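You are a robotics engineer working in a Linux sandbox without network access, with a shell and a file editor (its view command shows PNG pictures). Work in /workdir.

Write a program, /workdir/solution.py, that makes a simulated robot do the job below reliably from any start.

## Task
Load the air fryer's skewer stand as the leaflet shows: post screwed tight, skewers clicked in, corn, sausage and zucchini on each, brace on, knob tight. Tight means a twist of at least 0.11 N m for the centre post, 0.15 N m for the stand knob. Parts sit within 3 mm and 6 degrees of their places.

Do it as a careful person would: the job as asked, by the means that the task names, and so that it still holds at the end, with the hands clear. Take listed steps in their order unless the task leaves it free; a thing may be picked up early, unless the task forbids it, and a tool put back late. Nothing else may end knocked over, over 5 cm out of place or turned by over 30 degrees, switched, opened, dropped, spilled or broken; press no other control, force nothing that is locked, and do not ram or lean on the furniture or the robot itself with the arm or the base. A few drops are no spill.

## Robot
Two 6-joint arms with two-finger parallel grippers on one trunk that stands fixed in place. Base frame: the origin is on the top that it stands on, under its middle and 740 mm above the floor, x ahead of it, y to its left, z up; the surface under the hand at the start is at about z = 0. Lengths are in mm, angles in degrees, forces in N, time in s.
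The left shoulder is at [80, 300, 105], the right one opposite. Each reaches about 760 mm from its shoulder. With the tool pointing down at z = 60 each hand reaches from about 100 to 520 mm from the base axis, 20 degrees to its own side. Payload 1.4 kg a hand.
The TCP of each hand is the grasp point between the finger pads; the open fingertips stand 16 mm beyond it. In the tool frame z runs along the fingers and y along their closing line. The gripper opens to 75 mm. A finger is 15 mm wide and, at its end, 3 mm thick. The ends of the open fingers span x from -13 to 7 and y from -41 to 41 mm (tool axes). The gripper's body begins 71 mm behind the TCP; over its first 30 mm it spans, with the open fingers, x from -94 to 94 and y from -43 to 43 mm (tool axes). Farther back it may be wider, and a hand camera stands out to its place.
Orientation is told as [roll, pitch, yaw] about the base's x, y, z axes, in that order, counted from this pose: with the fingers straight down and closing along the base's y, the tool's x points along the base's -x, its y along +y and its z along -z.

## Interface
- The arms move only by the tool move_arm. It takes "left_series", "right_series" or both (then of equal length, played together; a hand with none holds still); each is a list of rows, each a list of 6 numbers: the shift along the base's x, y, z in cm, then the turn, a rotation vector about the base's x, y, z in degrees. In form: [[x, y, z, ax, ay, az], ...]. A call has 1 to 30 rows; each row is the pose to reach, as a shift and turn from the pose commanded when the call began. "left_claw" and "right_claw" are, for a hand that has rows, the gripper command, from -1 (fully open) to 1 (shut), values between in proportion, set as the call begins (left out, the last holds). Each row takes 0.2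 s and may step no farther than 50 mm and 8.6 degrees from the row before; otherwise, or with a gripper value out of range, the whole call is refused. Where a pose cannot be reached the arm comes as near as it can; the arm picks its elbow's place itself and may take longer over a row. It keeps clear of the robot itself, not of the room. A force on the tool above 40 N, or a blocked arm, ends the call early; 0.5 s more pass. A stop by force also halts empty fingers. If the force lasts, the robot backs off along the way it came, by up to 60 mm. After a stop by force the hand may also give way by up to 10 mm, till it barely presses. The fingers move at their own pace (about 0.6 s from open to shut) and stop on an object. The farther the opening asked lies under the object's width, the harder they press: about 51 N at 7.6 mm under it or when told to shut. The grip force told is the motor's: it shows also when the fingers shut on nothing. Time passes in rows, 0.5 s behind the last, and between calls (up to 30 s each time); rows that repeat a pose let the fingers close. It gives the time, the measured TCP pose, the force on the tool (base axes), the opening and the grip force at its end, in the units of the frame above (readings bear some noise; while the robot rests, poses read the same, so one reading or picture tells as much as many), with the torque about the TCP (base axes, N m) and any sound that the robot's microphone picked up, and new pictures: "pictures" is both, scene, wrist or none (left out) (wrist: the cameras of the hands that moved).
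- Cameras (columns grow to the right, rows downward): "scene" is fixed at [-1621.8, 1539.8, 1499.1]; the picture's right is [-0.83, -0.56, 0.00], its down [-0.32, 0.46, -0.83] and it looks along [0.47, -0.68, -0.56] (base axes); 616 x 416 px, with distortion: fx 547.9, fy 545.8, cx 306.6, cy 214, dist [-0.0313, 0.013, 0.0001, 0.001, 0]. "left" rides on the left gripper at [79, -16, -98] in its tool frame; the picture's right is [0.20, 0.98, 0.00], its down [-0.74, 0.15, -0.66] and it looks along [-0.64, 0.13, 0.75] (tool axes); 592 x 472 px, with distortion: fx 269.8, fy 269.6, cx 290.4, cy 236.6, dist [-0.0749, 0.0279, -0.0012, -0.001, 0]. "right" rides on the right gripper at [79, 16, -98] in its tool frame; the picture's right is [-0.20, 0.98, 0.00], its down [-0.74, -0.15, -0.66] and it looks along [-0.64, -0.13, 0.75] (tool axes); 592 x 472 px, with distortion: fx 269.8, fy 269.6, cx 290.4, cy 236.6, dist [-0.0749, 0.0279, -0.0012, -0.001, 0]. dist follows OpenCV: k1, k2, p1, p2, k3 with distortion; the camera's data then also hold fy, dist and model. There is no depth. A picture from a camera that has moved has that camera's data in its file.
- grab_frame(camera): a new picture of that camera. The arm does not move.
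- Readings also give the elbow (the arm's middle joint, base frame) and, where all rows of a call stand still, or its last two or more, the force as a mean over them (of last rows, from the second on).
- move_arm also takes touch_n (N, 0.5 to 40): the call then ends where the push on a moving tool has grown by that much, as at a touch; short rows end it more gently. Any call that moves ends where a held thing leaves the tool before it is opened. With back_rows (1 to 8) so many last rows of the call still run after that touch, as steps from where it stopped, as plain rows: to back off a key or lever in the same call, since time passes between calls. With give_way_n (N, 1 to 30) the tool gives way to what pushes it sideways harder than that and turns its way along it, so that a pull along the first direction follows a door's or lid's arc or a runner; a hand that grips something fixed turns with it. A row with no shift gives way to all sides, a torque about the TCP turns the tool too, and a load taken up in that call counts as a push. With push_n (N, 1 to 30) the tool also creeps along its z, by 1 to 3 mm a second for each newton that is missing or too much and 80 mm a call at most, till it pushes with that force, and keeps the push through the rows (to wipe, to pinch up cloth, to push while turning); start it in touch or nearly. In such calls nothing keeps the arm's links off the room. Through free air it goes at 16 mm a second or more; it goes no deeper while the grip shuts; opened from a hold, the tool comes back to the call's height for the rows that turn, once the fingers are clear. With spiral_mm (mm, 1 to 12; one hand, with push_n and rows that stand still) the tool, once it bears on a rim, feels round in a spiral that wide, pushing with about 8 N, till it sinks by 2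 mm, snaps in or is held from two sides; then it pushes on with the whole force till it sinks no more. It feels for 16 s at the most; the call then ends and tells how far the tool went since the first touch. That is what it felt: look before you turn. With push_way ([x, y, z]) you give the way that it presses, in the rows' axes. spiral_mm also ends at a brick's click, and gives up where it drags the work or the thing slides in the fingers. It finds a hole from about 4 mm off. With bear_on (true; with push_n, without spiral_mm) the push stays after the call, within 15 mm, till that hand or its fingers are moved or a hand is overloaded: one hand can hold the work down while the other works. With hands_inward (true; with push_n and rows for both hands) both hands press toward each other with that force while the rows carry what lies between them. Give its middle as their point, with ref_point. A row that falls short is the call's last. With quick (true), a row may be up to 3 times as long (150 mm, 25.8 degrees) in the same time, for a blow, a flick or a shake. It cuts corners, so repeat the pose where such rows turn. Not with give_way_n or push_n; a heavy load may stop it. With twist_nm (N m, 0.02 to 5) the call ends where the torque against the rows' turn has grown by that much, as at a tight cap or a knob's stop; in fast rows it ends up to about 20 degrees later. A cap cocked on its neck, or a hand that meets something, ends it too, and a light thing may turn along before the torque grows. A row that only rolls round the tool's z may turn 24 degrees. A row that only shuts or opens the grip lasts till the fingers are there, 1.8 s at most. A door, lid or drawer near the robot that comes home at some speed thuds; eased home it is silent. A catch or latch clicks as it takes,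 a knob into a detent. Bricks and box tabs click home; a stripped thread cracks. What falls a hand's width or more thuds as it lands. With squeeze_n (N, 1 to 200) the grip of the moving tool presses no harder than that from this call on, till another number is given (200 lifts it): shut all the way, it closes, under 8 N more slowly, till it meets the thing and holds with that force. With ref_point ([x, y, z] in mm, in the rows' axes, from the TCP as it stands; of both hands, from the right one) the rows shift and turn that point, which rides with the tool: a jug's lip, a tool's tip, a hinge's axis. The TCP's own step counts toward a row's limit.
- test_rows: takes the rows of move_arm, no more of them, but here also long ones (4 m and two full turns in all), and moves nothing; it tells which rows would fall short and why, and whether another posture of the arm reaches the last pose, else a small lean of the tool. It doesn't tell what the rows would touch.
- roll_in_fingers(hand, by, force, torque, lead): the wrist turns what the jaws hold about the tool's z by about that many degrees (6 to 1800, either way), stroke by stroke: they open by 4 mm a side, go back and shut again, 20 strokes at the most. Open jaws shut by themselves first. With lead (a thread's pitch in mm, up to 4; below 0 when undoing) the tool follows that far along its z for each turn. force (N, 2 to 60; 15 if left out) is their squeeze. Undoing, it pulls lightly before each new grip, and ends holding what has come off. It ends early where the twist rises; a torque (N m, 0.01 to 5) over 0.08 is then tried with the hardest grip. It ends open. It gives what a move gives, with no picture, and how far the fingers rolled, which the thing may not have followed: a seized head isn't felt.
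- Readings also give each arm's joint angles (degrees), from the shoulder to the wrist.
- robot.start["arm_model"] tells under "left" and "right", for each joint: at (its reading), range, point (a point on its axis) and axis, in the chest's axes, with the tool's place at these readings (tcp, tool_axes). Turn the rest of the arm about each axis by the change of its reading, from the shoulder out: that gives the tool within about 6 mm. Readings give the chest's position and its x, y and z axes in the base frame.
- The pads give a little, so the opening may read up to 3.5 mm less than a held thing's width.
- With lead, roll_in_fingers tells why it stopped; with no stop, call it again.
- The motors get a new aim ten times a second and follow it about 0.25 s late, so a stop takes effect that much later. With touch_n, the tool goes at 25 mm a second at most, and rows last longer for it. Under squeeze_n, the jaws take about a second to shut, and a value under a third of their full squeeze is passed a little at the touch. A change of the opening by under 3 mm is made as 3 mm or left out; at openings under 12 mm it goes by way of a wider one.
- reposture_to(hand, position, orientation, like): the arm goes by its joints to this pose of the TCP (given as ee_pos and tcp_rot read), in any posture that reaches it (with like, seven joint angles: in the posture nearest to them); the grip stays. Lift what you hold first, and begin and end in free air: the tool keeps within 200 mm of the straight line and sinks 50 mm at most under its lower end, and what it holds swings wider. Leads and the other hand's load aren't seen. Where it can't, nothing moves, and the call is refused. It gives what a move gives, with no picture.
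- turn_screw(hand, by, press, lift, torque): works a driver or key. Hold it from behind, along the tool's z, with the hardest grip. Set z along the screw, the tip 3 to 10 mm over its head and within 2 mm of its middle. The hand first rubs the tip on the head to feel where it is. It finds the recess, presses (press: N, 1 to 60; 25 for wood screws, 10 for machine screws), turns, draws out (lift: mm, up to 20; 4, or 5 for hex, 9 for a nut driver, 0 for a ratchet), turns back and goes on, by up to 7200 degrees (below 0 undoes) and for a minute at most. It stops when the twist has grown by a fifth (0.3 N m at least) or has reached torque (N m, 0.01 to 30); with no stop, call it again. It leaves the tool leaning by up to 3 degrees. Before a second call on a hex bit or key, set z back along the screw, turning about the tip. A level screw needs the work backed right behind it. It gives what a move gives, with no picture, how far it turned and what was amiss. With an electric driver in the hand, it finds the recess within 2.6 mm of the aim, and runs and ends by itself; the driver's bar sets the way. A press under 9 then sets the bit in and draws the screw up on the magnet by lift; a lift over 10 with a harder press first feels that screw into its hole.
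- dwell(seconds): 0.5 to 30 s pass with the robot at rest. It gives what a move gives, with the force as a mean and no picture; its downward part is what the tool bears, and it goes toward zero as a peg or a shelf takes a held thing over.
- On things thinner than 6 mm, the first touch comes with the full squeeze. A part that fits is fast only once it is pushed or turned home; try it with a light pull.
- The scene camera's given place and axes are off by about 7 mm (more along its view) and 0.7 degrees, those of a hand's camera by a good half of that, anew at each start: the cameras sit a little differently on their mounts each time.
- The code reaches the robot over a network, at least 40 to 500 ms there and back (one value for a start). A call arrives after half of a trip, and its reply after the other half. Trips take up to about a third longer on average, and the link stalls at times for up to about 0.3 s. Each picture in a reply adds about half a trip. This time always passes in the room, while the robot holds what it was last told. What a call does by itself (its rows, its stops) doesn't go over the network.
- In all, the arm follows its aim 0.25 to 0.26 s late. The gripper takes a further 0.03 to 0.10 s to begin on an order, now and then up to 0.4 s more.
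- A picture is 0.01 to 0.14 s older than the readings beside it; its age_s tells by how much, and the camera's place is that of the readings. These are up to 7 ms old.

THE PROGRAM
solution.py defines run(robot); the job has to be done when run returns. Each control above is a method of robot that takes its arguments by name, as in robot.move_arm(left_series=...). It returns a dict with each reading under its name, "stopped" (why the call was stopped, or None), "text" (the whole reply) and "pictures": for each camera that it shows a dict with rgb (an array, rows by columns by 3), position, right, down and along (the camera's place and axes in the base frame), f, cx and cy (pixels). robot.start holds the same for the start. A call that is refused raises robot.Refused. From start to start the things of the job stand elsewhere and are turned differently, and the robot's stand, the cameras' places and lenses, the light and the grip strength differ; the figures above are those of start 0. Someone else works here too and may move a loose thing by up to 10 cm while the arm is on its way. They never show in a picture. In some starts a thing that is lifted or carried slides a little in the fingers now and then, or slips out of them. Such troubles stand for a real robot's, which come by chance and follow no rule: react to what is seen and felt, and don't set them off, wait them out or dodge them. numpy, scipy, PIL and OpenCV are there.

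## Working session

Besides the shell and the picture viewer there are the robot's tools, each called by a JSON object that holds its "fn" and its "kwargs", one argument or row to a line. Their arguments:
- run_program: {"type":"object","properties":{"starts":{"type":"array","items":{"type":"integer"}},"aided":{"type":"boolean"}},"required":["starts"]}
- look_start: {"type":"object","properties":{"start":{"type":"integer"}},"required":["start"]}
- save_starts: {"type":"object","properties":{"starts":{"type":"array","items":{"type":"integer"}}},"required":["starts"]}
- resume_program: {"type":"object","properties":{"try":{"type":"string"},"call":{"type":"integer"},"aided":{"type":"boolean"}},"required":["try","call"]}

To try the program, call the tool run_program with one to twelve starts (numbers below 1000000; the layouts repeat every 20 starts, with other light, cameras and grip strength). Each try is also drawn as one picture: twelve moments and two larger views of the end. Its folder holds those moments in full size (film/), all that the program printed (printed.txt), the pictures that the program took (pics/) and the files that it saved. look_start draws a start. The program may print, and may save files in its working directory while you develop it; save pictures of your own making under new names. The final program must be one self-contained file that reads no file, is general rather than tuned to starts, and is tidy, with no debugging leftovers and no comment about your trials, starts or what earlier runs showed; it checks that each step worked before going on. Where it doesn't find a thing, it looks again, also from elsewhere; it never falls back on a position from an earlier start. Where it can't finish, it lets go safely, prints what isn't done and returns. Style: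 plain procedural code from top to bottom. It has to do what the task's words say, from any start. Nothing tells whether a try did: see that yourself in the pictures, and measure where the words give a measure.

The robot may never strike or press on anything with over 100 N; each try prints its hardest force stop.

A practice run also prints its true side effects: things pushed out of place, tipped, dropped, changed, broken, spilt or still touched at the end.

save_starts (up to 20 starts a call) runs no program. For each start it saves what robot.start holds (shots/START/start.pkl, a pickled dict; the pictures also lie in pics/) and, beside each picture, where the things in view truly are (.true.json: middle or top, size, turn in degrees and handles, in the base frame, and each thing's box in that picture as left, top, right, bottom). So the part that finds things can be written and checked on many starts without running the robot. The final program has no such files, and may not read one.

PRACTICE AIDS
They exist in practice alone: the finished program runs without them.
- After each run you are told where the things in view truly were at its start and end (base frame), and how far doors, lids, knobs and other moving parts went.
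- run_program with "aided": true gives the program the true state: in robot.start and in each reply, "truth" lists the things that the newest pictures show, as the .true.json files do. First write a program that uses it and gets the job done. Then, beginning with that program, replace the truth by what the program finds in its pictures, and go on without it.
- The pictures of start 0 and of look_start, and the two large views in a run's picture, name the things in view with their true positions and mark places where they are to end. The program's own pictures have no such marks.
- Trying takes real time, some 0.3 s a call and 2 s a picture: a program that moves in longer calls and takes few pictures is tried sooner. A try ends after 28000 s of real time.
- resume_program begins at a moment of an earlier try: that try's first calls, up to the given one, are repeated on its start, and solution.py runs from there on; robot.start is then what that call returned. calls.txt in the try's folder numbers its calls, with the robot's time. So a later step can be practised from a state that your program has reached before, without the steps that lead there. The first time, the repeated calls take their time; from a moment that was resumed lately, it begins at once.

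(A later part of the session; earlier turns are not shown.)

View /workdir/pics/a.png

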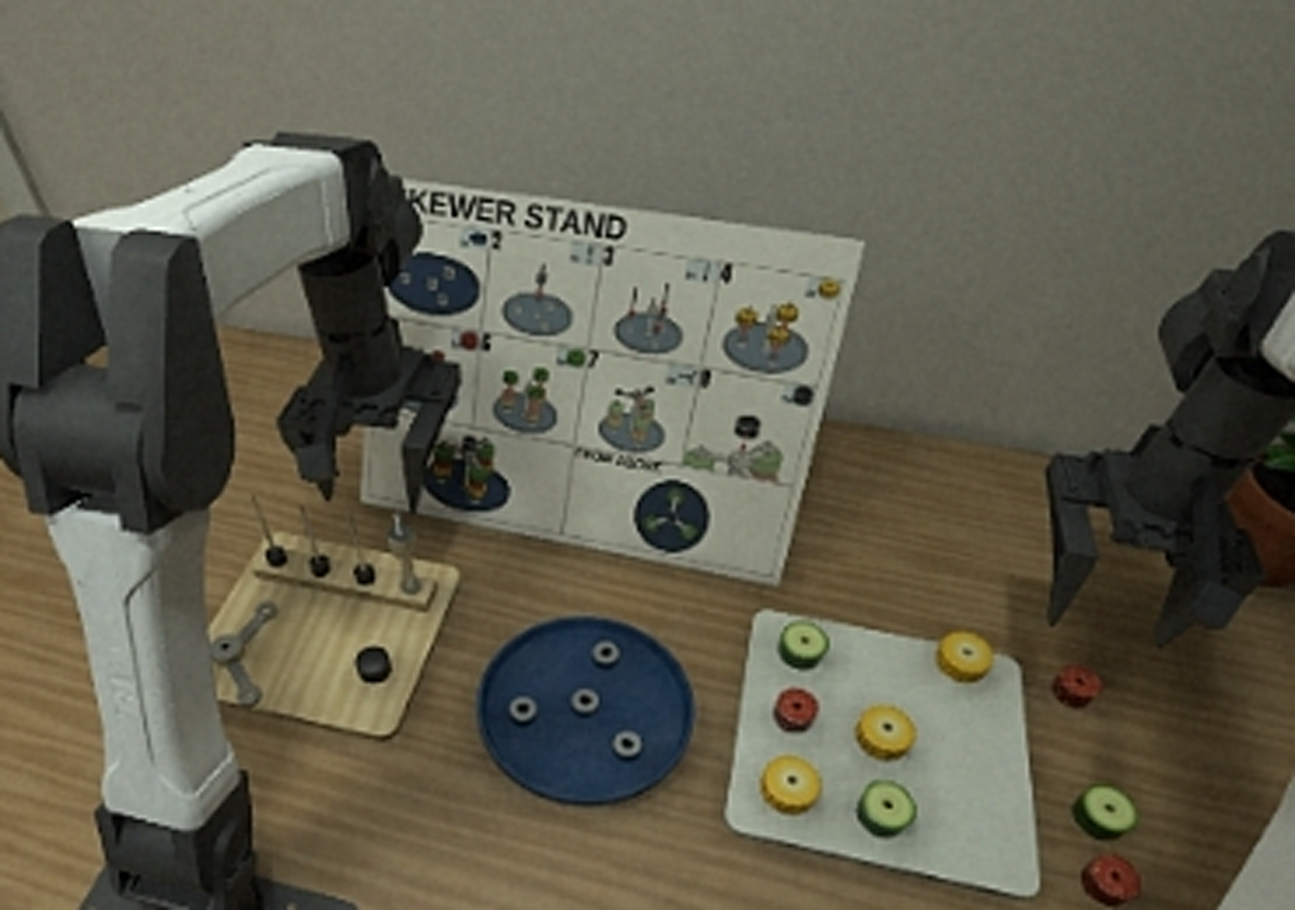

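```bash
mkdir -p /workdir/dev && cd /workdir/dev && cat > kin.py <<'EOF'
import numpy as np
from scipy.spatial.transform import Rotation as Rot
DOWN = np.diag([-1.0, 1.0, -1.0])
def rv(v):
    return Rot.from_rotvec(np.radians(v)).as_matrix()
def rpy2R(r):
    return Rot.from_euler('xyz', r, degrees=True).as_matrix() @ DOWN
def R2rpy(R):
    return Rot.from_matrix(R @ DOWN).as_euler('xyz', degrees=True)
class Arm:
    def __init__(s, start, side):
        m = start['arm_model'][side]; k=[0,1,3,4,5,6]
        s.at=np.array(m['at'])[k]; s.rng=np.array(m['range'])[k]
        c=np.array(start['chest position'])*[0,0,0]+[0,0,105]
        s.pt=np.array(m['point'])[k]+c; s.ax=np.array(m['axis'])[k]; s.ax/=np.linalg.norm(s.ax,axis=1)[:,None]
        s.p=np.array(m['tcp'])+c; s.R=Rot.from_matrix(np.array(m['tool_axes']).T).as_matrix()
    def fk(s,q,jac=False):
        R=np.eye(3); t=np.zeros(3); A=[];P=[]
        for i in range(6):
            A.append(R@s.ax[i]); P.append(R@s.pt[i]+t)
            Ri=rv(s.ax[i]*(q[i]-s.at[i])); t=t+R@(s.pt[i]-Ri@s.pt[i]); R=R@Ri
        p=R@s.p+t
        if jac:
            A=np.array(A);P=np.array(P)
            return p,R@s.R,np.vstack([np.cross(A,p-P).T*np.pi/180,A.T])
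        return p,R@s.R
    def ik(s,p,R,q=None):
        q=s.at.copy() if q is None else np.array(q,float)
        for i in range(60):
            a,b,J=s.fk(q,True)
            e=np.r_[p-a,Rot.from_matrix(R@b.T).as_rotvec(degrees=True)]
            if np.abs(e).max()<1e-3: break
            d=np.linalg.solve(J.T@J+1e-4*np.eye(6),J.T@e)
            q=q+d*min(1,20/np.abs(d).max())
        return q,np.abs(e).max()<0.05,np.minimum(q-s.rng[:,0],s.rng[:,1]-q)
EOF
python3 -c "
from kin import *
import pickle
d=pickle.load(open('../shots/0/start.pkl','rb'))
A=Arm(d,'left')
print(A.fk(A.at)[0],R2rpy(A.fk(A.at)[1]))
# reach straight down: along +x from base
for yaw in (0,45,90,110):
  print('yaw',yaw)
  for z in (20,60,100,120,130,140,160,175):
    ok=[r for r in range(60,620,5) if (lambda o:o[1] and o[2].min()>0)(A.ik(np.array([60+r,300,z]),rpy2R([0,0,yaw])))]
    print('  z',z,(ok[0],ok[-1]) if ok else None)
for pitch in (-10,-20,-30,-45):
  print('pitch',pitch, rpy2R([0,pitch,0])[:,2].round(2))
  for z in (20,100,130,160,200,250):
    ok=[r for r in range(60,700,10) if (lambda o:o[1] and o[2].min()>0)(A.ik(np.array([60+r,300,z]),rpy2R([0,pitch,0])))]
    print('  z',z,(ok[0],ok[-1]) if ok else None)
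"

```

```text
[397.7 294.8 135.3] [-0.59567563  0.59614994  0.04560464]
yaw 0
  z 20 (60, 465)
  z 60 (60, 440)
  z 100 (60, 410)
  z 120 (60, 390)
  z 130 (70, 375)
  z 140 (85, 360)
  z 160 (125, 320)
  z 175 (175, 270)
yaw 45
  z 20 (60, 475)
  z 60 (60, 455)
  z 100 (60, 420)
  z 120 (65, 400)
  z 130 (80, 385)
  z 140 (95, 370)
  z 160 (135, 335)
  z 175 (185, 285)
yaw 90
  z 20 (60, 505)
  z 60 (60, 485)
  z 100 (65, 450)
  z 120 (90, 430)
  z 130 (105, 415)
  z 140 (120, 400)
  z 160 (160, 365)
  z 175 (215, 315)
yaw 110
  z 20 (60, 520)
  z 60 (60, 500)
  z 100 (85, 465)
  z 120 (110, 445)
  z 130 (120, 430)
  z 140 (140, 415)
  z 160 (180, 380)
  z 175 (230, 330)
pitch -10 [ 0.17  0.   -0.98]
  z 20 (60, 500)
  z 100 (60, 470)
  z 130 (60, 440)
  z 160 (90, 410)
  z 200 (160, 340)
  z 250 None
pitch -20 [ 0.34  0.   -0.94]
  z 20 (60, 550)
  z 100 (60, 520)
  z 130 (60, 500)
  z 160 (70, 480)
  z 200 (110, 440)
  z 250 (210, 350)
pitch -30 [ 0.5   0.   -0.87]
  z 20 (60, 590)
  z 100 (60, 560)
  z 130 (60, 550)
  z 160 (60, 530)
  z 200 (80, 500)
  z 250 (130, 450)
pitch -45 [ 0.71  0.   -0.71]
  z 20 (130, 660)
  z 100 (70, 630)
  z 130 (60, 620)
  z 160 (60, 600)
  z 200 (60, 580)
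  z 250 (80, 540)
```

```bash
cd /workdir/dev && cat > t1.py <<'EOF'
from kin import *
import pickle
d=pickle.load(open('../shots/0/start.pkl','rb'))
for side in ('left','right'):
    A=Arm(d,side)
    P=d['pictures'][side]; Rt=rpy2R(d[side+'_tcp_rot']); pt=np.array(d[side+'_ee_pos'])
    Rc=Rt.T@np.array([P['right'],P['down'],P['along']]).T; pc=Rt.T@(P['position']-pt)
    print(side,pc.round(1),Rc.T.round(3))
    sg=1 if side=='left' else -1
    for tgt in ([300,sg*280,0],[290,0,0]):
      for tilt in (0,15,30):
        best=[]
        for az in ([0] if tilt==0 else range(0,360,45)):
          al=np.array([np.sin(np.radians(tilt))*np.cos(np.radians(az)),np.sin(np.radians(tilt))*np.sin(np.radians(az)),-np.cos(np.radians(tilt))])
          for roll in range(0,360,20):
            x=np.cross([0,1,0],al);x/=np.linalg.norm(x);y=np.cross(al,x)
            C=rv(al*roll)@np.array([x,y,al]).T
            for h in (450,400,350,300,250):
                R=C@Rc.T; p=np.array(tgt)-al*h-R@pc
                q,ok,m=A.ik(p,R)
                if ok and m.min()>2:
                    best.append((h,az,roll,q.round(0),p.round(0)));break
        best.sort(key=lambda b:-b[0])
        print(tgt,tilt,len(best));[print('    ',b) for b in best[:3]]
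    break
EOF
time python3 t1.py
```

```text
left [ 78.2 -15.8 -97.8] [[ 0.204  0.979  0.   ]
 [-0.739  0.155 -0.656]
 [-0.642  0.134  0.755]]
[300, 280, 0] 0 6
     (350, 0, 220, array([  40.,  -18.,  113.,   85.,  131., -102.]), array([302., 283., 224.]))
     (350, 0, 320, array([-30., -21., 115.,  78.,  50.,  91.]), array([303., 277., 224.]))
     (300, 0, 200, array([ 38.,  -4., 113.,  86., 129., -78.]), array([301., 284., 174.]))
[300, 280, 0] 15 52
     (450, 45, 320, array([ -9., -40., 103.,  83.,  64., 113.]), array([244., 218., 313.]))
     (400, 135, 320, array([ -5.,  -8.,  89.,  85.,  68., 115.]), array([353., 227., 263.]))
     (400, 225, 300, array([-33.,  -9.,  96.,  85.,  52., 115.]), array([354., 329., 264.]))
[300, 280, 0] 30 52
     (400, 45, 0, array([ 13., -40., 113.,  81.,  75.,  90.]), array([204., 179., 236.]))
     (400, 315, 200, array([  10.,  -56.,  123.,   81.,  113., -113.]), array([205., 380., 236.]))
     (350, 45, 20, array([  6., -25., 113.,  82.,  73.,  64.]), array([221., 197., 192.]))
[290, 0, 0] 0 3
     (400, 0, 20, array([31., 14., 70., 86., 50., 93.]), array([289.,  -4., 274.]))
     (300, 0, 40, array([32., 27., 76., 84., 50., 67.]), array([288.,  -3., 174.]))
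     (250, 0, 240, array([ 74.,  28.,  86.,  77., 130., -84.]), array([293.,   2., 124.]))
[290, 0, 0] 15 29
     (450, 0, 20, array([ 45.,  -7.,  82.,  76.,  63., 105.]), array([205.,  -4., 313.]))
     (450, 270, 0, array([ 14.,  -8.,  95.,  74.,  36., 102.]), array([290.,  80., 314.]))
     (450, 315, 0, array([ 28., -24., 105.,  62.,  50., 115.]), array([231.,  55., 314.]))
[290, 0, 0] 30 34
     (450, 0, 40, array([ 63., -12.,  88.,  76.,  77.,  96.]), array([126.,  -3., 279.]))
     (450, 270, 240, array([  53.,  -23.,  100.,   76.,  114., -105.]), array([293., 164., 279.]))
     (450, 270, 340, array([ -8., -22., 121.,  64.,  21., 106.]), array([292., 159., 282.]))
real	0m14.538s
user	0m14.683s
sys	0m0.027s
```

```bash
cd /workdir/dev && cat > base1.py <<'EOF'
import pickle, cv2
K6=[0,1,3,4,5,6]
class S: pass
def setup(robot):
    S.robot=robot; S.r=robot.start; S.arm={s:Arm(robot.start,s) for s in ('left','right')}; S.log=[]; S.cam={}
    for s in ('left','right'):
        P=robot.start['pictures'][s]; pt,Rt=pose(s)
        S.cam[s]=(Rt.T@(P['position']-pt),Rt.T@np.array([P['right'],P['down'],P['along']]).T)
def pose(s): return np.array(S.r[s+'_ee_pos'],float),rpy2R(S.r[s+'_tcp_rot'])
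def joints(s): return np.array(S.r[s+'_joint angles'])[K6]
def call(name,**k):
    r=getattr(S.robot,name)(**k)
    if 'left_ee_pos' in r: S.r=r
    S.log.append((name,k,r))
    return r
def rows_of(s,path):
    p0,R0=pose(s)
    return [list(np.r_[(p-p0)/10,Rot.from_matrix(R@R0.T).as_rotvec(degrees=True)]) for p,R in path]
def goq(s,q1,**k):
    while True:
        q0=joints(s); A=S.arm[s]
        n=1
        while True:
            path=[A.fk(q0+(q1-q0)*i/n) for i in range(n+1)]
            if all(np.linalg.norm(a[0]-b[0])<40 and Rot.from_matrix(a[1]@b[1].T).magnitude()<np.radians(7) for a,b in zip(path,path[1:])): break
            n+=1
        r=call('move_arm',**{s+'_series':rows_of(s,path[1:25])},**(k if n<25 else {}))
        if n<25 or r['stopped']: return r
def go(s,p,R,**k):
    q,ok,m=S.arm[s].ik(np.array(p,float),R)
    if not ok or m.min()<0: print('unreachable',s,p,q.round(0)); return None
    r=goq(s,q,**k)
    print(s,'want',np.round(p,1),R2rpy(R).round(1),'got',r[s+'_ee_pos'],r[s+'_tcp_rot'],r['stopped'],r[s+'_wrist_force'])
    return r
def look(s,tgt,h,tilt,az,pref=None):
    al=np.array([np.sin(np.radians(tilt))*np.cos(np.radians(az)),np.sin(np.radians(tilt))*np.sin(np.radians(az)),-np.cos(np.radians(tilt))])
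    pc,Rc=S.cam[s]; best=None
    for roll in range(0,360,10):
        x=np.cross([0,1,0],al);x/=np.linalg.norm(x);y=np.cross(al,x)
        R=rv(al*roll)@np.array([x,y,al]).T@Rc.T; p=np.array(tgt)-al*h-R@pc
        q,ok,m=S.arm[s].ik(p,R)
        if ok and m.min()>2:
            c=np.abs(q-(joints(s) if pref is None else pref)).sum()
            if best is None or c<best[0]: best=(c,p,R)
    if best is None: print('no view',s,tgt,h,tilt,az); return
    return go(s,best[1],best[2],pictures='wrist')
EOF
cat > ex1.py <<'EOF'
def run(robot):
    setup(robot)
    print(robot.start.keys())
    go('left',[330,295,200],rpy2R([0,-15,0]))
    go('right',[330,-295,200],rpy2R([0,-15,0]))
    go('left',[380,150,230],rpy2R([0,-35,-15]),pictures='wrist')
    go('left',[420,130,200],rpy2R([0,-35,-5]),pictures='wrist')
    go('left',[420,-10,200],rpy2R([0,-35,-15]),pictures='wrist')
    go('left',[300,100,220],rpy2R([0,-25,-35]))
    look('left',[295,-15,0],280,0,0)
    look('left',[320,225,0],320,0,0)
    look('left',[285,163,20],190,0,0)
    look('left',[262,296,20],190,0,0)
    go('left',[280,200,200],rpy2R([0,-15,0]))
    go('left',[330,175,150],rpy2R([0,0,0]),pictures='wrist')
    go('left',[330,175,130],rpy2R([0,-20,0]),pictures='wrist')
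    go('left',[330,295,200],rpy2R([0,-15,0]),left_claw=1)
    go('left',[330,295,200],rpy2R([0,-15,0]),pictures='wrist')
    look('right',[325,-280,0],350,0,0)
    look('right',[295,-190,20],180,0,0)
    go('right',[258,-189,100],rpy2R([0,0,0]),pictures='wrist')
    go('right',[258,-189,60],rpy2R([0,0,0]),pictures='both')
    pickle.dump(S.log,open('log.pkl','wb'))
    print(S.r['text'])
EOF
cat kin.py base1.py ex1.py > ../solution.py
```

```text
(no output)
```

{"fn": "run_program", "kwargs": {
  "starts": [8],
  "aided": true
}}

```text
start 8: the program ran to its end; ended at 43 s after 19 calls; force stops 0; side effects: none; picture: runs/002_start8/film.png
truly, at the start (base frame, mm): drip dish middle [295.0, -15.0, 9.0], turned -79.0 degrees; corn wheel middle [258.0, -189.0, 19.0], turned -84.0 degrees; corn wheel middle [340.0, -410.0, 9.0], turned 11.0 degrees; corn wheel middle [316.0, -260.0, 19.0], turned 83.0 degrees; sausage piece middle [327.0, -188.0, 19.0], turned 53.0 degrees; sausage piece middle [388.0, -248.0, 19.0], turned 10.0 degrees; zucchini round middle [255.0, -261.0, 19.0], turned -70.0 degrees; zucchini round middle [327.0, -331.0, 19.0], turned 113.0 degrees; zucchini round middle [394.0, -189.0, 19.0], turned 172.0 degrees; three-armed brace middle [262.0, 296.0, 16.0], turned -6.0 degrees; centre post middle [370.0, 159.0, 66.0], turned -90.0 degrees; skewer middle [370.0, 291.0, 61.0], turned -90.0 degrees; skewer middle [370.0, 247.0, 61.0], turned -90.0 degrees; skewer middle [370.0, 203.0, 61.0], turned -90.0 degrees; stand knob middle [285.0, 163.0, 19.0], turned 90.0 degrees; vegetable board middle [325.0, -260.0, 5.0], turned -90.0 degrees
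truly, at the end (base frame, mm): drip dish middle [295.0, -15.0, 9.0], turned -79.0 degrees; corn wheel middle [258.0, -189.0, 19.0], turned -84.0 degrees; corn wheel middle [340.0, -410.0, 9.0], turned 11.0 degrees; corn wheel middle [316.0, -260.0, 19.0], turned 83.0 degrees; sausage piece middle [165.0, -347.0, 9.0], turned 139.0 degrees; sausage piece middle [302.0, -205.0, 19.0], turned 51.0 degrees; sausage piece middle [388.0, -248.0, 19.0], turned 10.0 degrees; zucchini round middle [255.0, -261.0, 19.0], turned -70.0 degrees; zucchini round middle [327.0, -331.0, 19.0], turned 113.0 degrees; zucchini round middle [394.0, -189.0, 19.0], turned 172.0 degrees; three-armed brace middle [262.0, 296.0, 16.0], turned -6.0 degrees; centre post middle [370.0, 159.0, 66.0], turned -90.0 degrees; skewer middle [370.0, 291.0, 61.0], turned -90.0 degrees; skewer middle [370.0, 247.0, 61.0], turned -96.0 degrees; skewer middle [370.0, 203.0, 61.0], turned -90.0 degrees; stand knob middle [285.0, 163.0, 19.0], turned 90.0 degrees
 got [419.6, 131.9, 201.2] [0.4, -34.7, -5.2] None [-5.0, 2.8, -3.7]
left want [420 -10 200] [  0. -35. -15.] got [423.6, -11.7, 203.1] [-0.6, -36.1, -14.7] None [-3.2, 5.1, -3.9]
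left want [300 100 220] [  0. -25. -35.] got [302.9, 94.3, 218.7] [0.7, -25.3, -34.6] None [2.0, -3.6, 3.2]
left want [293.7 -18.1 153.3] [-10.   39.9  44.7] got [290.0, -13.7, 156.8] [-11.5, 39.5, 43.1] None [-3.6, 1.8, -0.4]
left want [321.  221.8 193.3] [-10.   39.9  84.7] got [325.4, 221.5, 187.2] [-9.3, 40.2, 85.7] None [2.1, 0.6, 0.8]
left want [284.9 159.7  83.3] [-10.   39.9  64.7] got [297.7, 157.0, 105.6] [-18.7, 40.0, 59.1] None [0.6, 1.1, 8.8]
left want [264.1 293.4  83.3] [-10.   39.9 104.7] got [252.0, 297.8, 64.3] [-1.3, 40.1, 110.6] None [3.1, 0.9, 0.2]
left want [280 200 200] [  0. -15.   0.] got [277.1, 197.8, 195.0] [0.1, -14.8, 0.8] None [-0.4, 1.6, -0.7]
left want [330 175 150] [0. 0. 0.] got [328.0, 175.4, 152.9] [0.3, -1.0, -0.4] None [-4.3, 1.0, -3.7]
left want [330 175 130] [  0. -20.   0.] got [332.3, 175.1, 131.5] [-0.3, -18.8, -0.5] None [3.5, -0.7, 1.9]
left want [330 295 200] [  0. -15.   0.] got [329.5, 294.8, 194.0] [0.4, -15.1, 0.5] None [-2.7, -0.1, -5.0]
left want [330 295 200] [  0. -15.   0.] got [329.4, 294.9, 202.9] [0.1, -15.7, -0.1] None [-2.7, -0.1, -3.8]
right want [ 327.3 -276.7  222.6] [  10.    39.9 -104.6] got [329.1, -277.8, 222.7] [9.6, 38.6, -104.2] None [1.8, -0.3, 1.6]
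right want [ 296.1 -186.1   72.6] [ 10.   39.9 -84.6] got [297.0, -188.4, 77.2] [10.9, 40.2, -85.0] None [0.9, -2.3, 2.3]
right want [ 258 -189  100] [0. 0. 0.] got [254.0, -186.6, 96.9] [-0.5, 0.5, -1.2] None [-2.9, -0.8, -2.0]
right want [ 258 -189   60] [0. 0. 0.] got [261.1, -185.8, 64.8] [0.0, -0.6, 0.5] None [-0.7, 1.1, 2.1]
clock: 42.2
left_ee_pos: [329.9, 294.9, 203.5]
left_tcp_rot: [0.1, -15.8, -0.1]
left_wrist_force: [-2.1, -1.5, -2.2]
left_ft_torque: [0.01, -0.04, 0.03]
left_gripper_width: 0.0
left_gripper_force: 42.4
left_joint angles: [1.1, -2.8, 0.0, 88.6, 78.5, 90.4, 1.0]
left_elbow: [66.9, 300.0, 369.0]
right_ee_pos: [261.1, -185.8, 64.8]
right_tcp_rot: [0.0, -0.6, 0.5]
right_wrist_force: [-0.7, 1.1, 2.1]
right_ft_torque: [-0.02, 0.06, -0.02]
right_gripper_width: 74.9
right_gripper_force: 0.0
right_joint angles: [25.2, 0.8, 0.0, 117.5, 61.1, 90.2, 24.7]
right_elbow: [81.9, -290.0, 368.8]
right joints allow a turn about the tool's z of: [90.0, -150.0]
chest position: [-0.1, 0.2, 104.9]
chest axes: [[1.0, 0.0, 0.0], [0.0, 1.0, 0.0], [0.0, 0.0, 1.0]]
```

```bash
cd /workdir; ls runs/002_start8 runs/002_start8/pics runs/002_start8/film; cat runs/002_start8/calls.txt | cut -c1-200 | head -30; head -5 runs/002_start8/printed.txt
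cat > dev/mont.py <<'EOF'
import sys,cv2,numpy as np
def mont(ims,out,cols=3,sc=1.0,labels=None):
    ims=[cv2.resize(i,None,fx=sc,fy=sc,interpolation=cv2.INTER_CUBIC if sc>1 else cv2.INTER_AREA) for i in ims]
    h=max(i.shape[0] for i in ims);w=max(i.shape[1] for i in ims)
    rows=(len(ims)+cols-1)//cols
    M=np.zeros((rows*h,cols*w,3),np.uint8)
    for k,i in enumerate(ims):
        if i.ndim==2: i=cv2.cvtColor(i,cv2.COLOR_GRAY2BGR)
        i=i.copy()
        if labels: cv2.putText(i,str(labels[k]),(3,14),0,0.5,(0,255,255),1)
        M[k//cols*h:k//cols*h+i.shape[0],k%cols*w:k%cols*w+i.shape[1]]=i
    cv2.imwrite(out,M)
if __name__=='__main__':
    f=sys.argv[4:]
    mont([cv2.imread(x) for x in f],sys.argv[1],int(sys.argv[2]),float(sys.argv[3]),[x.split('/')[-1] for x in f])
EOF
```

```text
runs/002_start8:
calls.txt
film
film.png
log.pkl
pics
printed.txt
solution.py

runs/002_start8/film:
00_0s.png
01_6s.png
02_6s.png
03_14s.png
04_20s.png
05_26s.png
06_26s.png
07_35s.png
08_41s.png
09_42s.png
10_42s.png
11_43s.png

runs/002_start8/pics:
000_left.json
000_left.png
000_right.json
000_right.png
000_scene.json
000_scene.png
003_left.json
003_left.png
004_left.json
004_left.png
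006_left.json
006_left.png
008_left.json
008_left.png
010_left.json
010_left.png
011_left.json
011_left.png
012_left.json
012_left.png
015_left.json
015_left.png
017_left.json
017_left.png
019_left.json
019_left.png
020_right.json
020_right.png
022_right.json
022_right.png
023_right.json
023_right.png
025_right.json
025_right.png
025_scene.json
025_scene.png
1 1.3 s move_arm
2 2.8 s move_arm
3 4.6 s move_arm
4 5.9 s move_arm
5 7.6 s move_arm
6 9.5 s move_arm
7 13.8 s move_arm
8 16.4 s move_arm
9 18.2 s move_arm
10 20.4 s move_arm
11 25.0 s move_arm
12 26.3 s move_arm
13 27.9 s move_arm
14 29.7 s move_arm
15 30.8 s move_arm
16 35.1 s move_arm
17 37.1 s move_arm
18 41.0 s move_arm
19 42.2 s move_arm
dict_keys(['stopped', 'text', 'clock', 'left_ee_pos', 'left_tcp_rot', 'left_wrist_force', 'left_ft_torque', 'left_gripper_width', 'left_gripper_force', 'left_joint angles', 'left_elbow', 'right_ee_pos', 'right_tcp_rot', 'right_wrist_force', 'right_ft_torque', 'right_gripper_width', 'right_gripper_force', 'right_joint angles', 'right_elbow', 'chest position', 'chest axes', 'truth', 'pictures', 'arm_model'])
left want [330 295 200] [  0. -15.   0.] got [331.0, 295.8, 200.0] [-0.4, -15.2, -0.1] None [1.7, 1.0, 3.3]
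right want [ 330 -295  200] [  0. -15.   0.] got [330.1, -295.4, 198.9] [0.3, -14.6, 0.0] None [4.8, -0.4, 2.5]
left want [380 150 230] [  0. -35. -15.] got [375.1, 150.7, 227.3] [0.2, -34.3, -15.2] None [-2.8, 3.2, -3.1]
left want [420 130 200] [  0. -35.  -5.] got [419.6, 131.9, 201.2] [0.4, -34.7, -5.2] None [-5.0, 2.8, -3.7]
```

```bash
cd /workdir; P=runs/002_start8/pics; python3 dev/mont.py pics/a.png 2 1.5 $P/003_left.png $P/004_left.png $P/006_left.png $P/008_left.png;  python3 dev/mont.py pics/b.png 3 1 $P/010_left.png $P/011_left.png $P/012_left.png $P/015_left.png $P/017_left.png $P/019_left.png $P/020_right.png $P/022_right.png $P/025_right.png
```

```text
(no output)
```

View /workdir/pics/a.png

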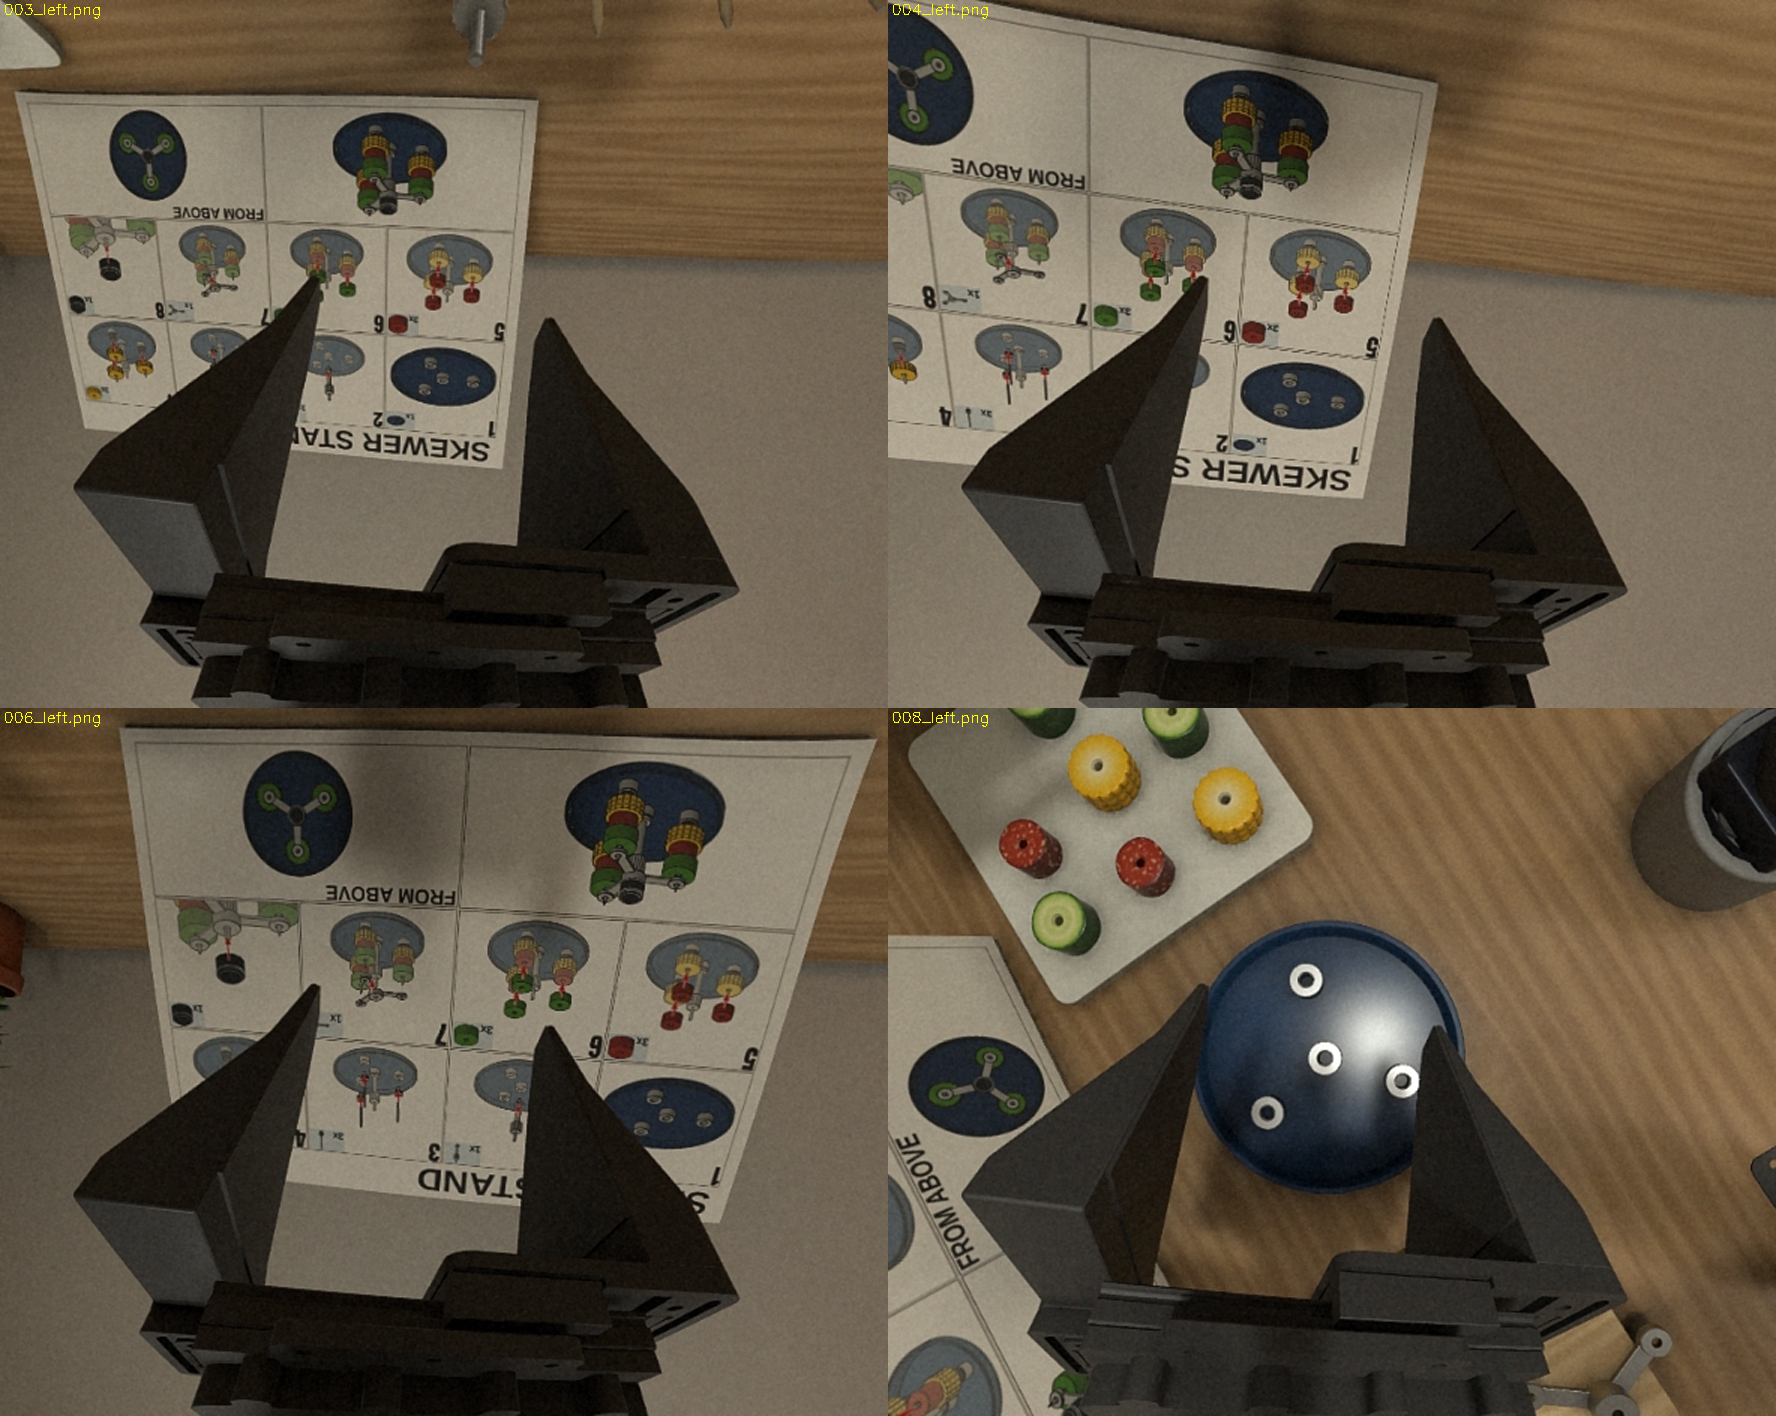

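View /workdir/pics/b.png

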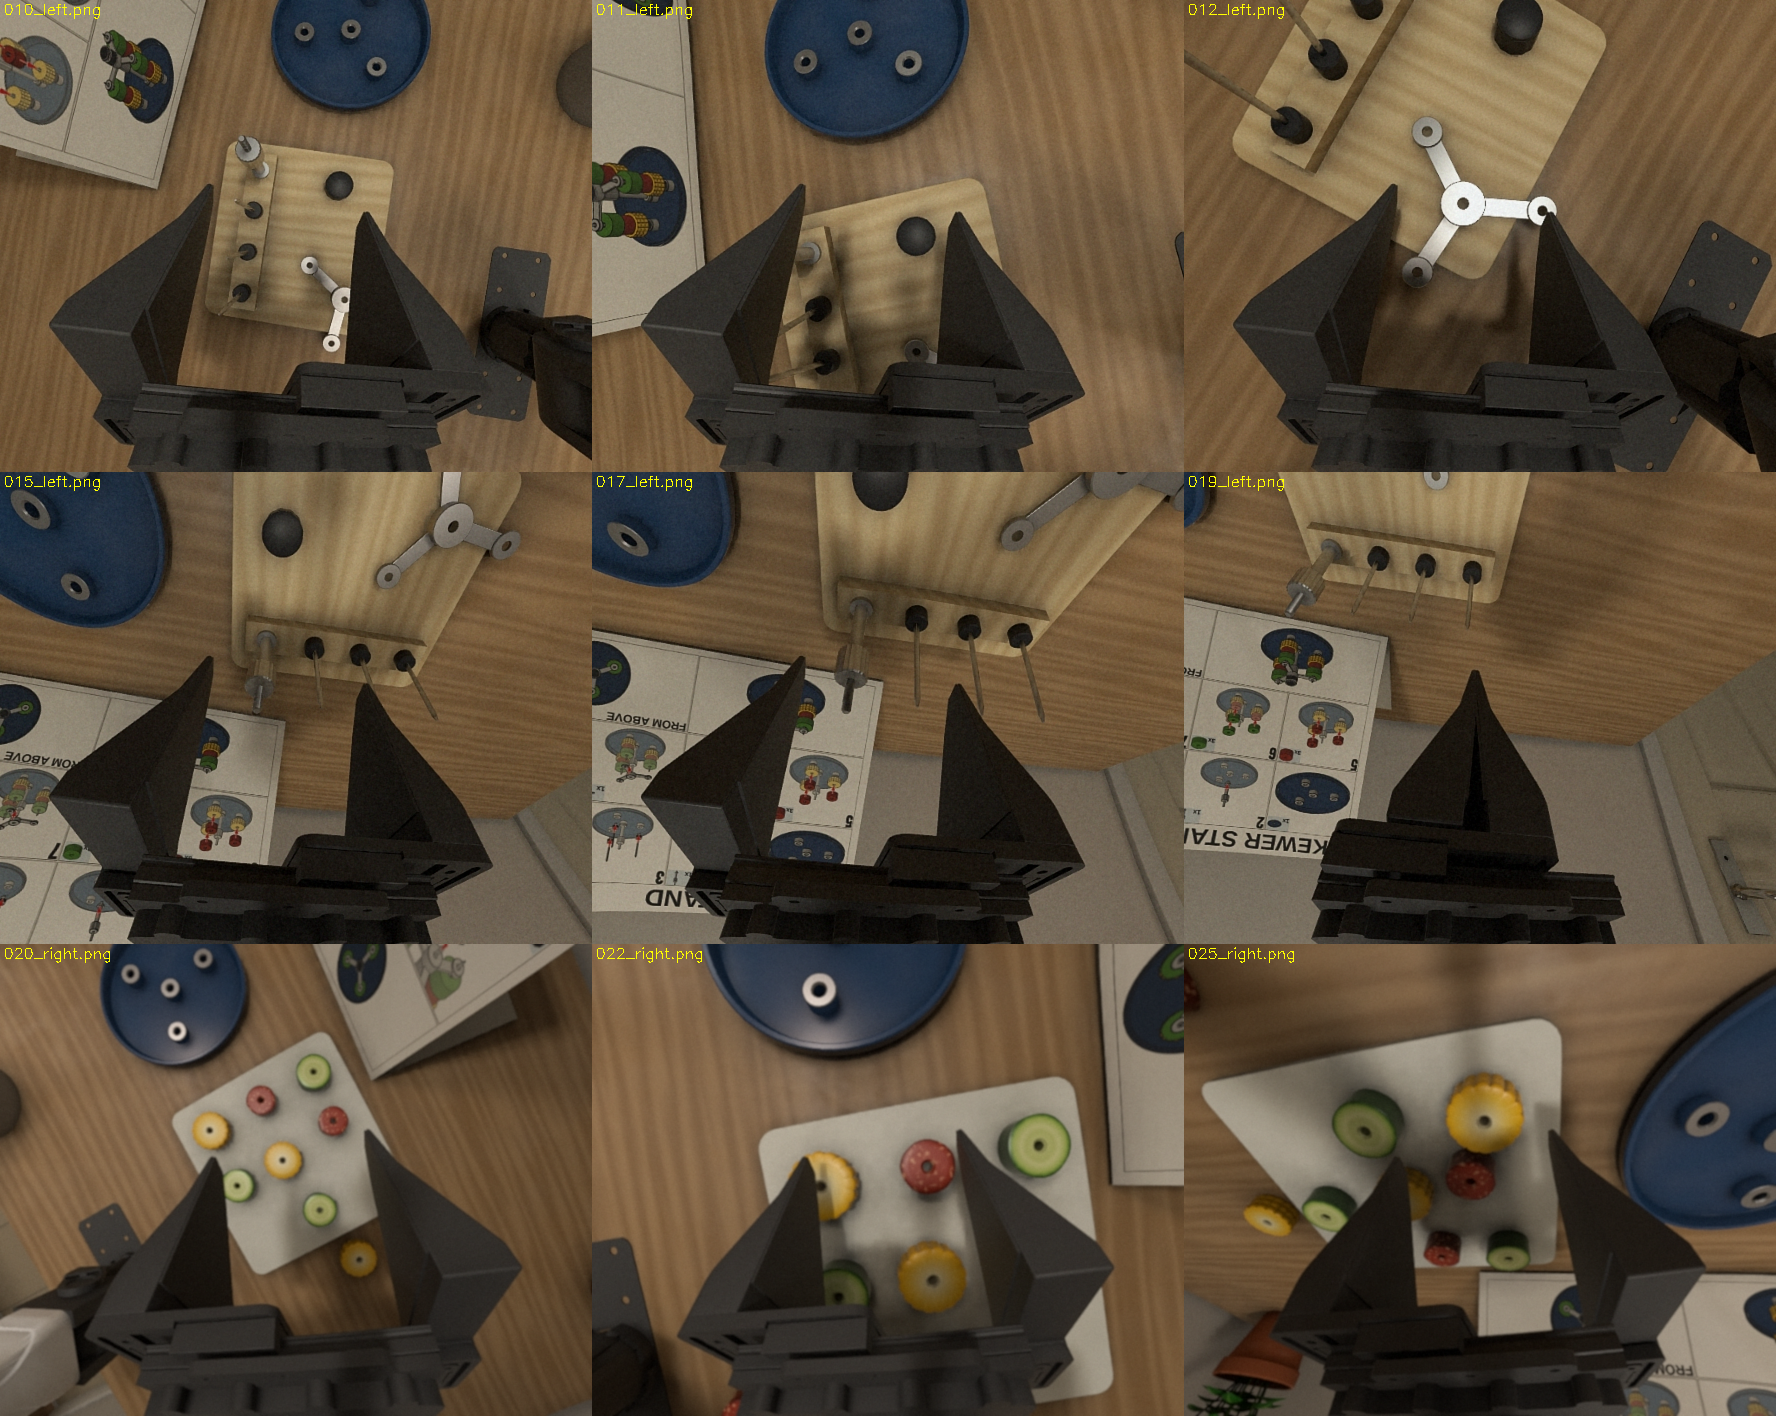

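```bash
cd /workdir; python3 -c "
import sys;sys.path.insert(0,'dev')
from mont import *
P='runs/002_start8/pics/'
a=cv2.imread(P+'017_left.png');b=cv2.imread(P+'006_left.png');c=cv2.imread(P+'012_left.png');d=cv2.imread(P+'015_left.png')
g=lambda i:cv2.convertScaleAbs(i,alpha=1.4)
mont([g(a[90:260,220:470]),g(cv2.rotate(b[20:190,250:500],cv2.ROTATE_180)),g(c[0:170,40:290]),g(d[0:170,320:570])],'pics/a.png',2,3.5)
"; python3 -c "import torch" ; python3 -c "import sklearn"; python3 -c "import numba"; python3 -c "import matplotlib"; python3 -c "import mujoco"; which gcc g++
```

```text
Traceback (most recent call last):
  File "<string>", line 1, in <module>
    import torch
ModuleNotFoundError: No module named 'torch'
Traceback (most recent call last):
  File "<string>", line 1, in <module>
    import sklearn
ModuleNotFoundError: No module named 'sklearn'
Traceback (most recent call last):
  File "<string>", line 1, in <module>
    import numba
ModuleNotFoundError: No module named 'numba'
Traceback (most recent call last):
  File "<string>", line 1, in <module>
    import matplotlib
ModuleNotFoundError: No module named 'matplotlib'
which: no gcc in (/usr/local/sbin:/usr/local/bin:/usr/sbin:/usr/bin:/sbin:/bin)
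which: no g++ in (/usr/local/sbin:/usr/local/bin:/usr/sbin:/usr/bin:/sbin:/bin)
```

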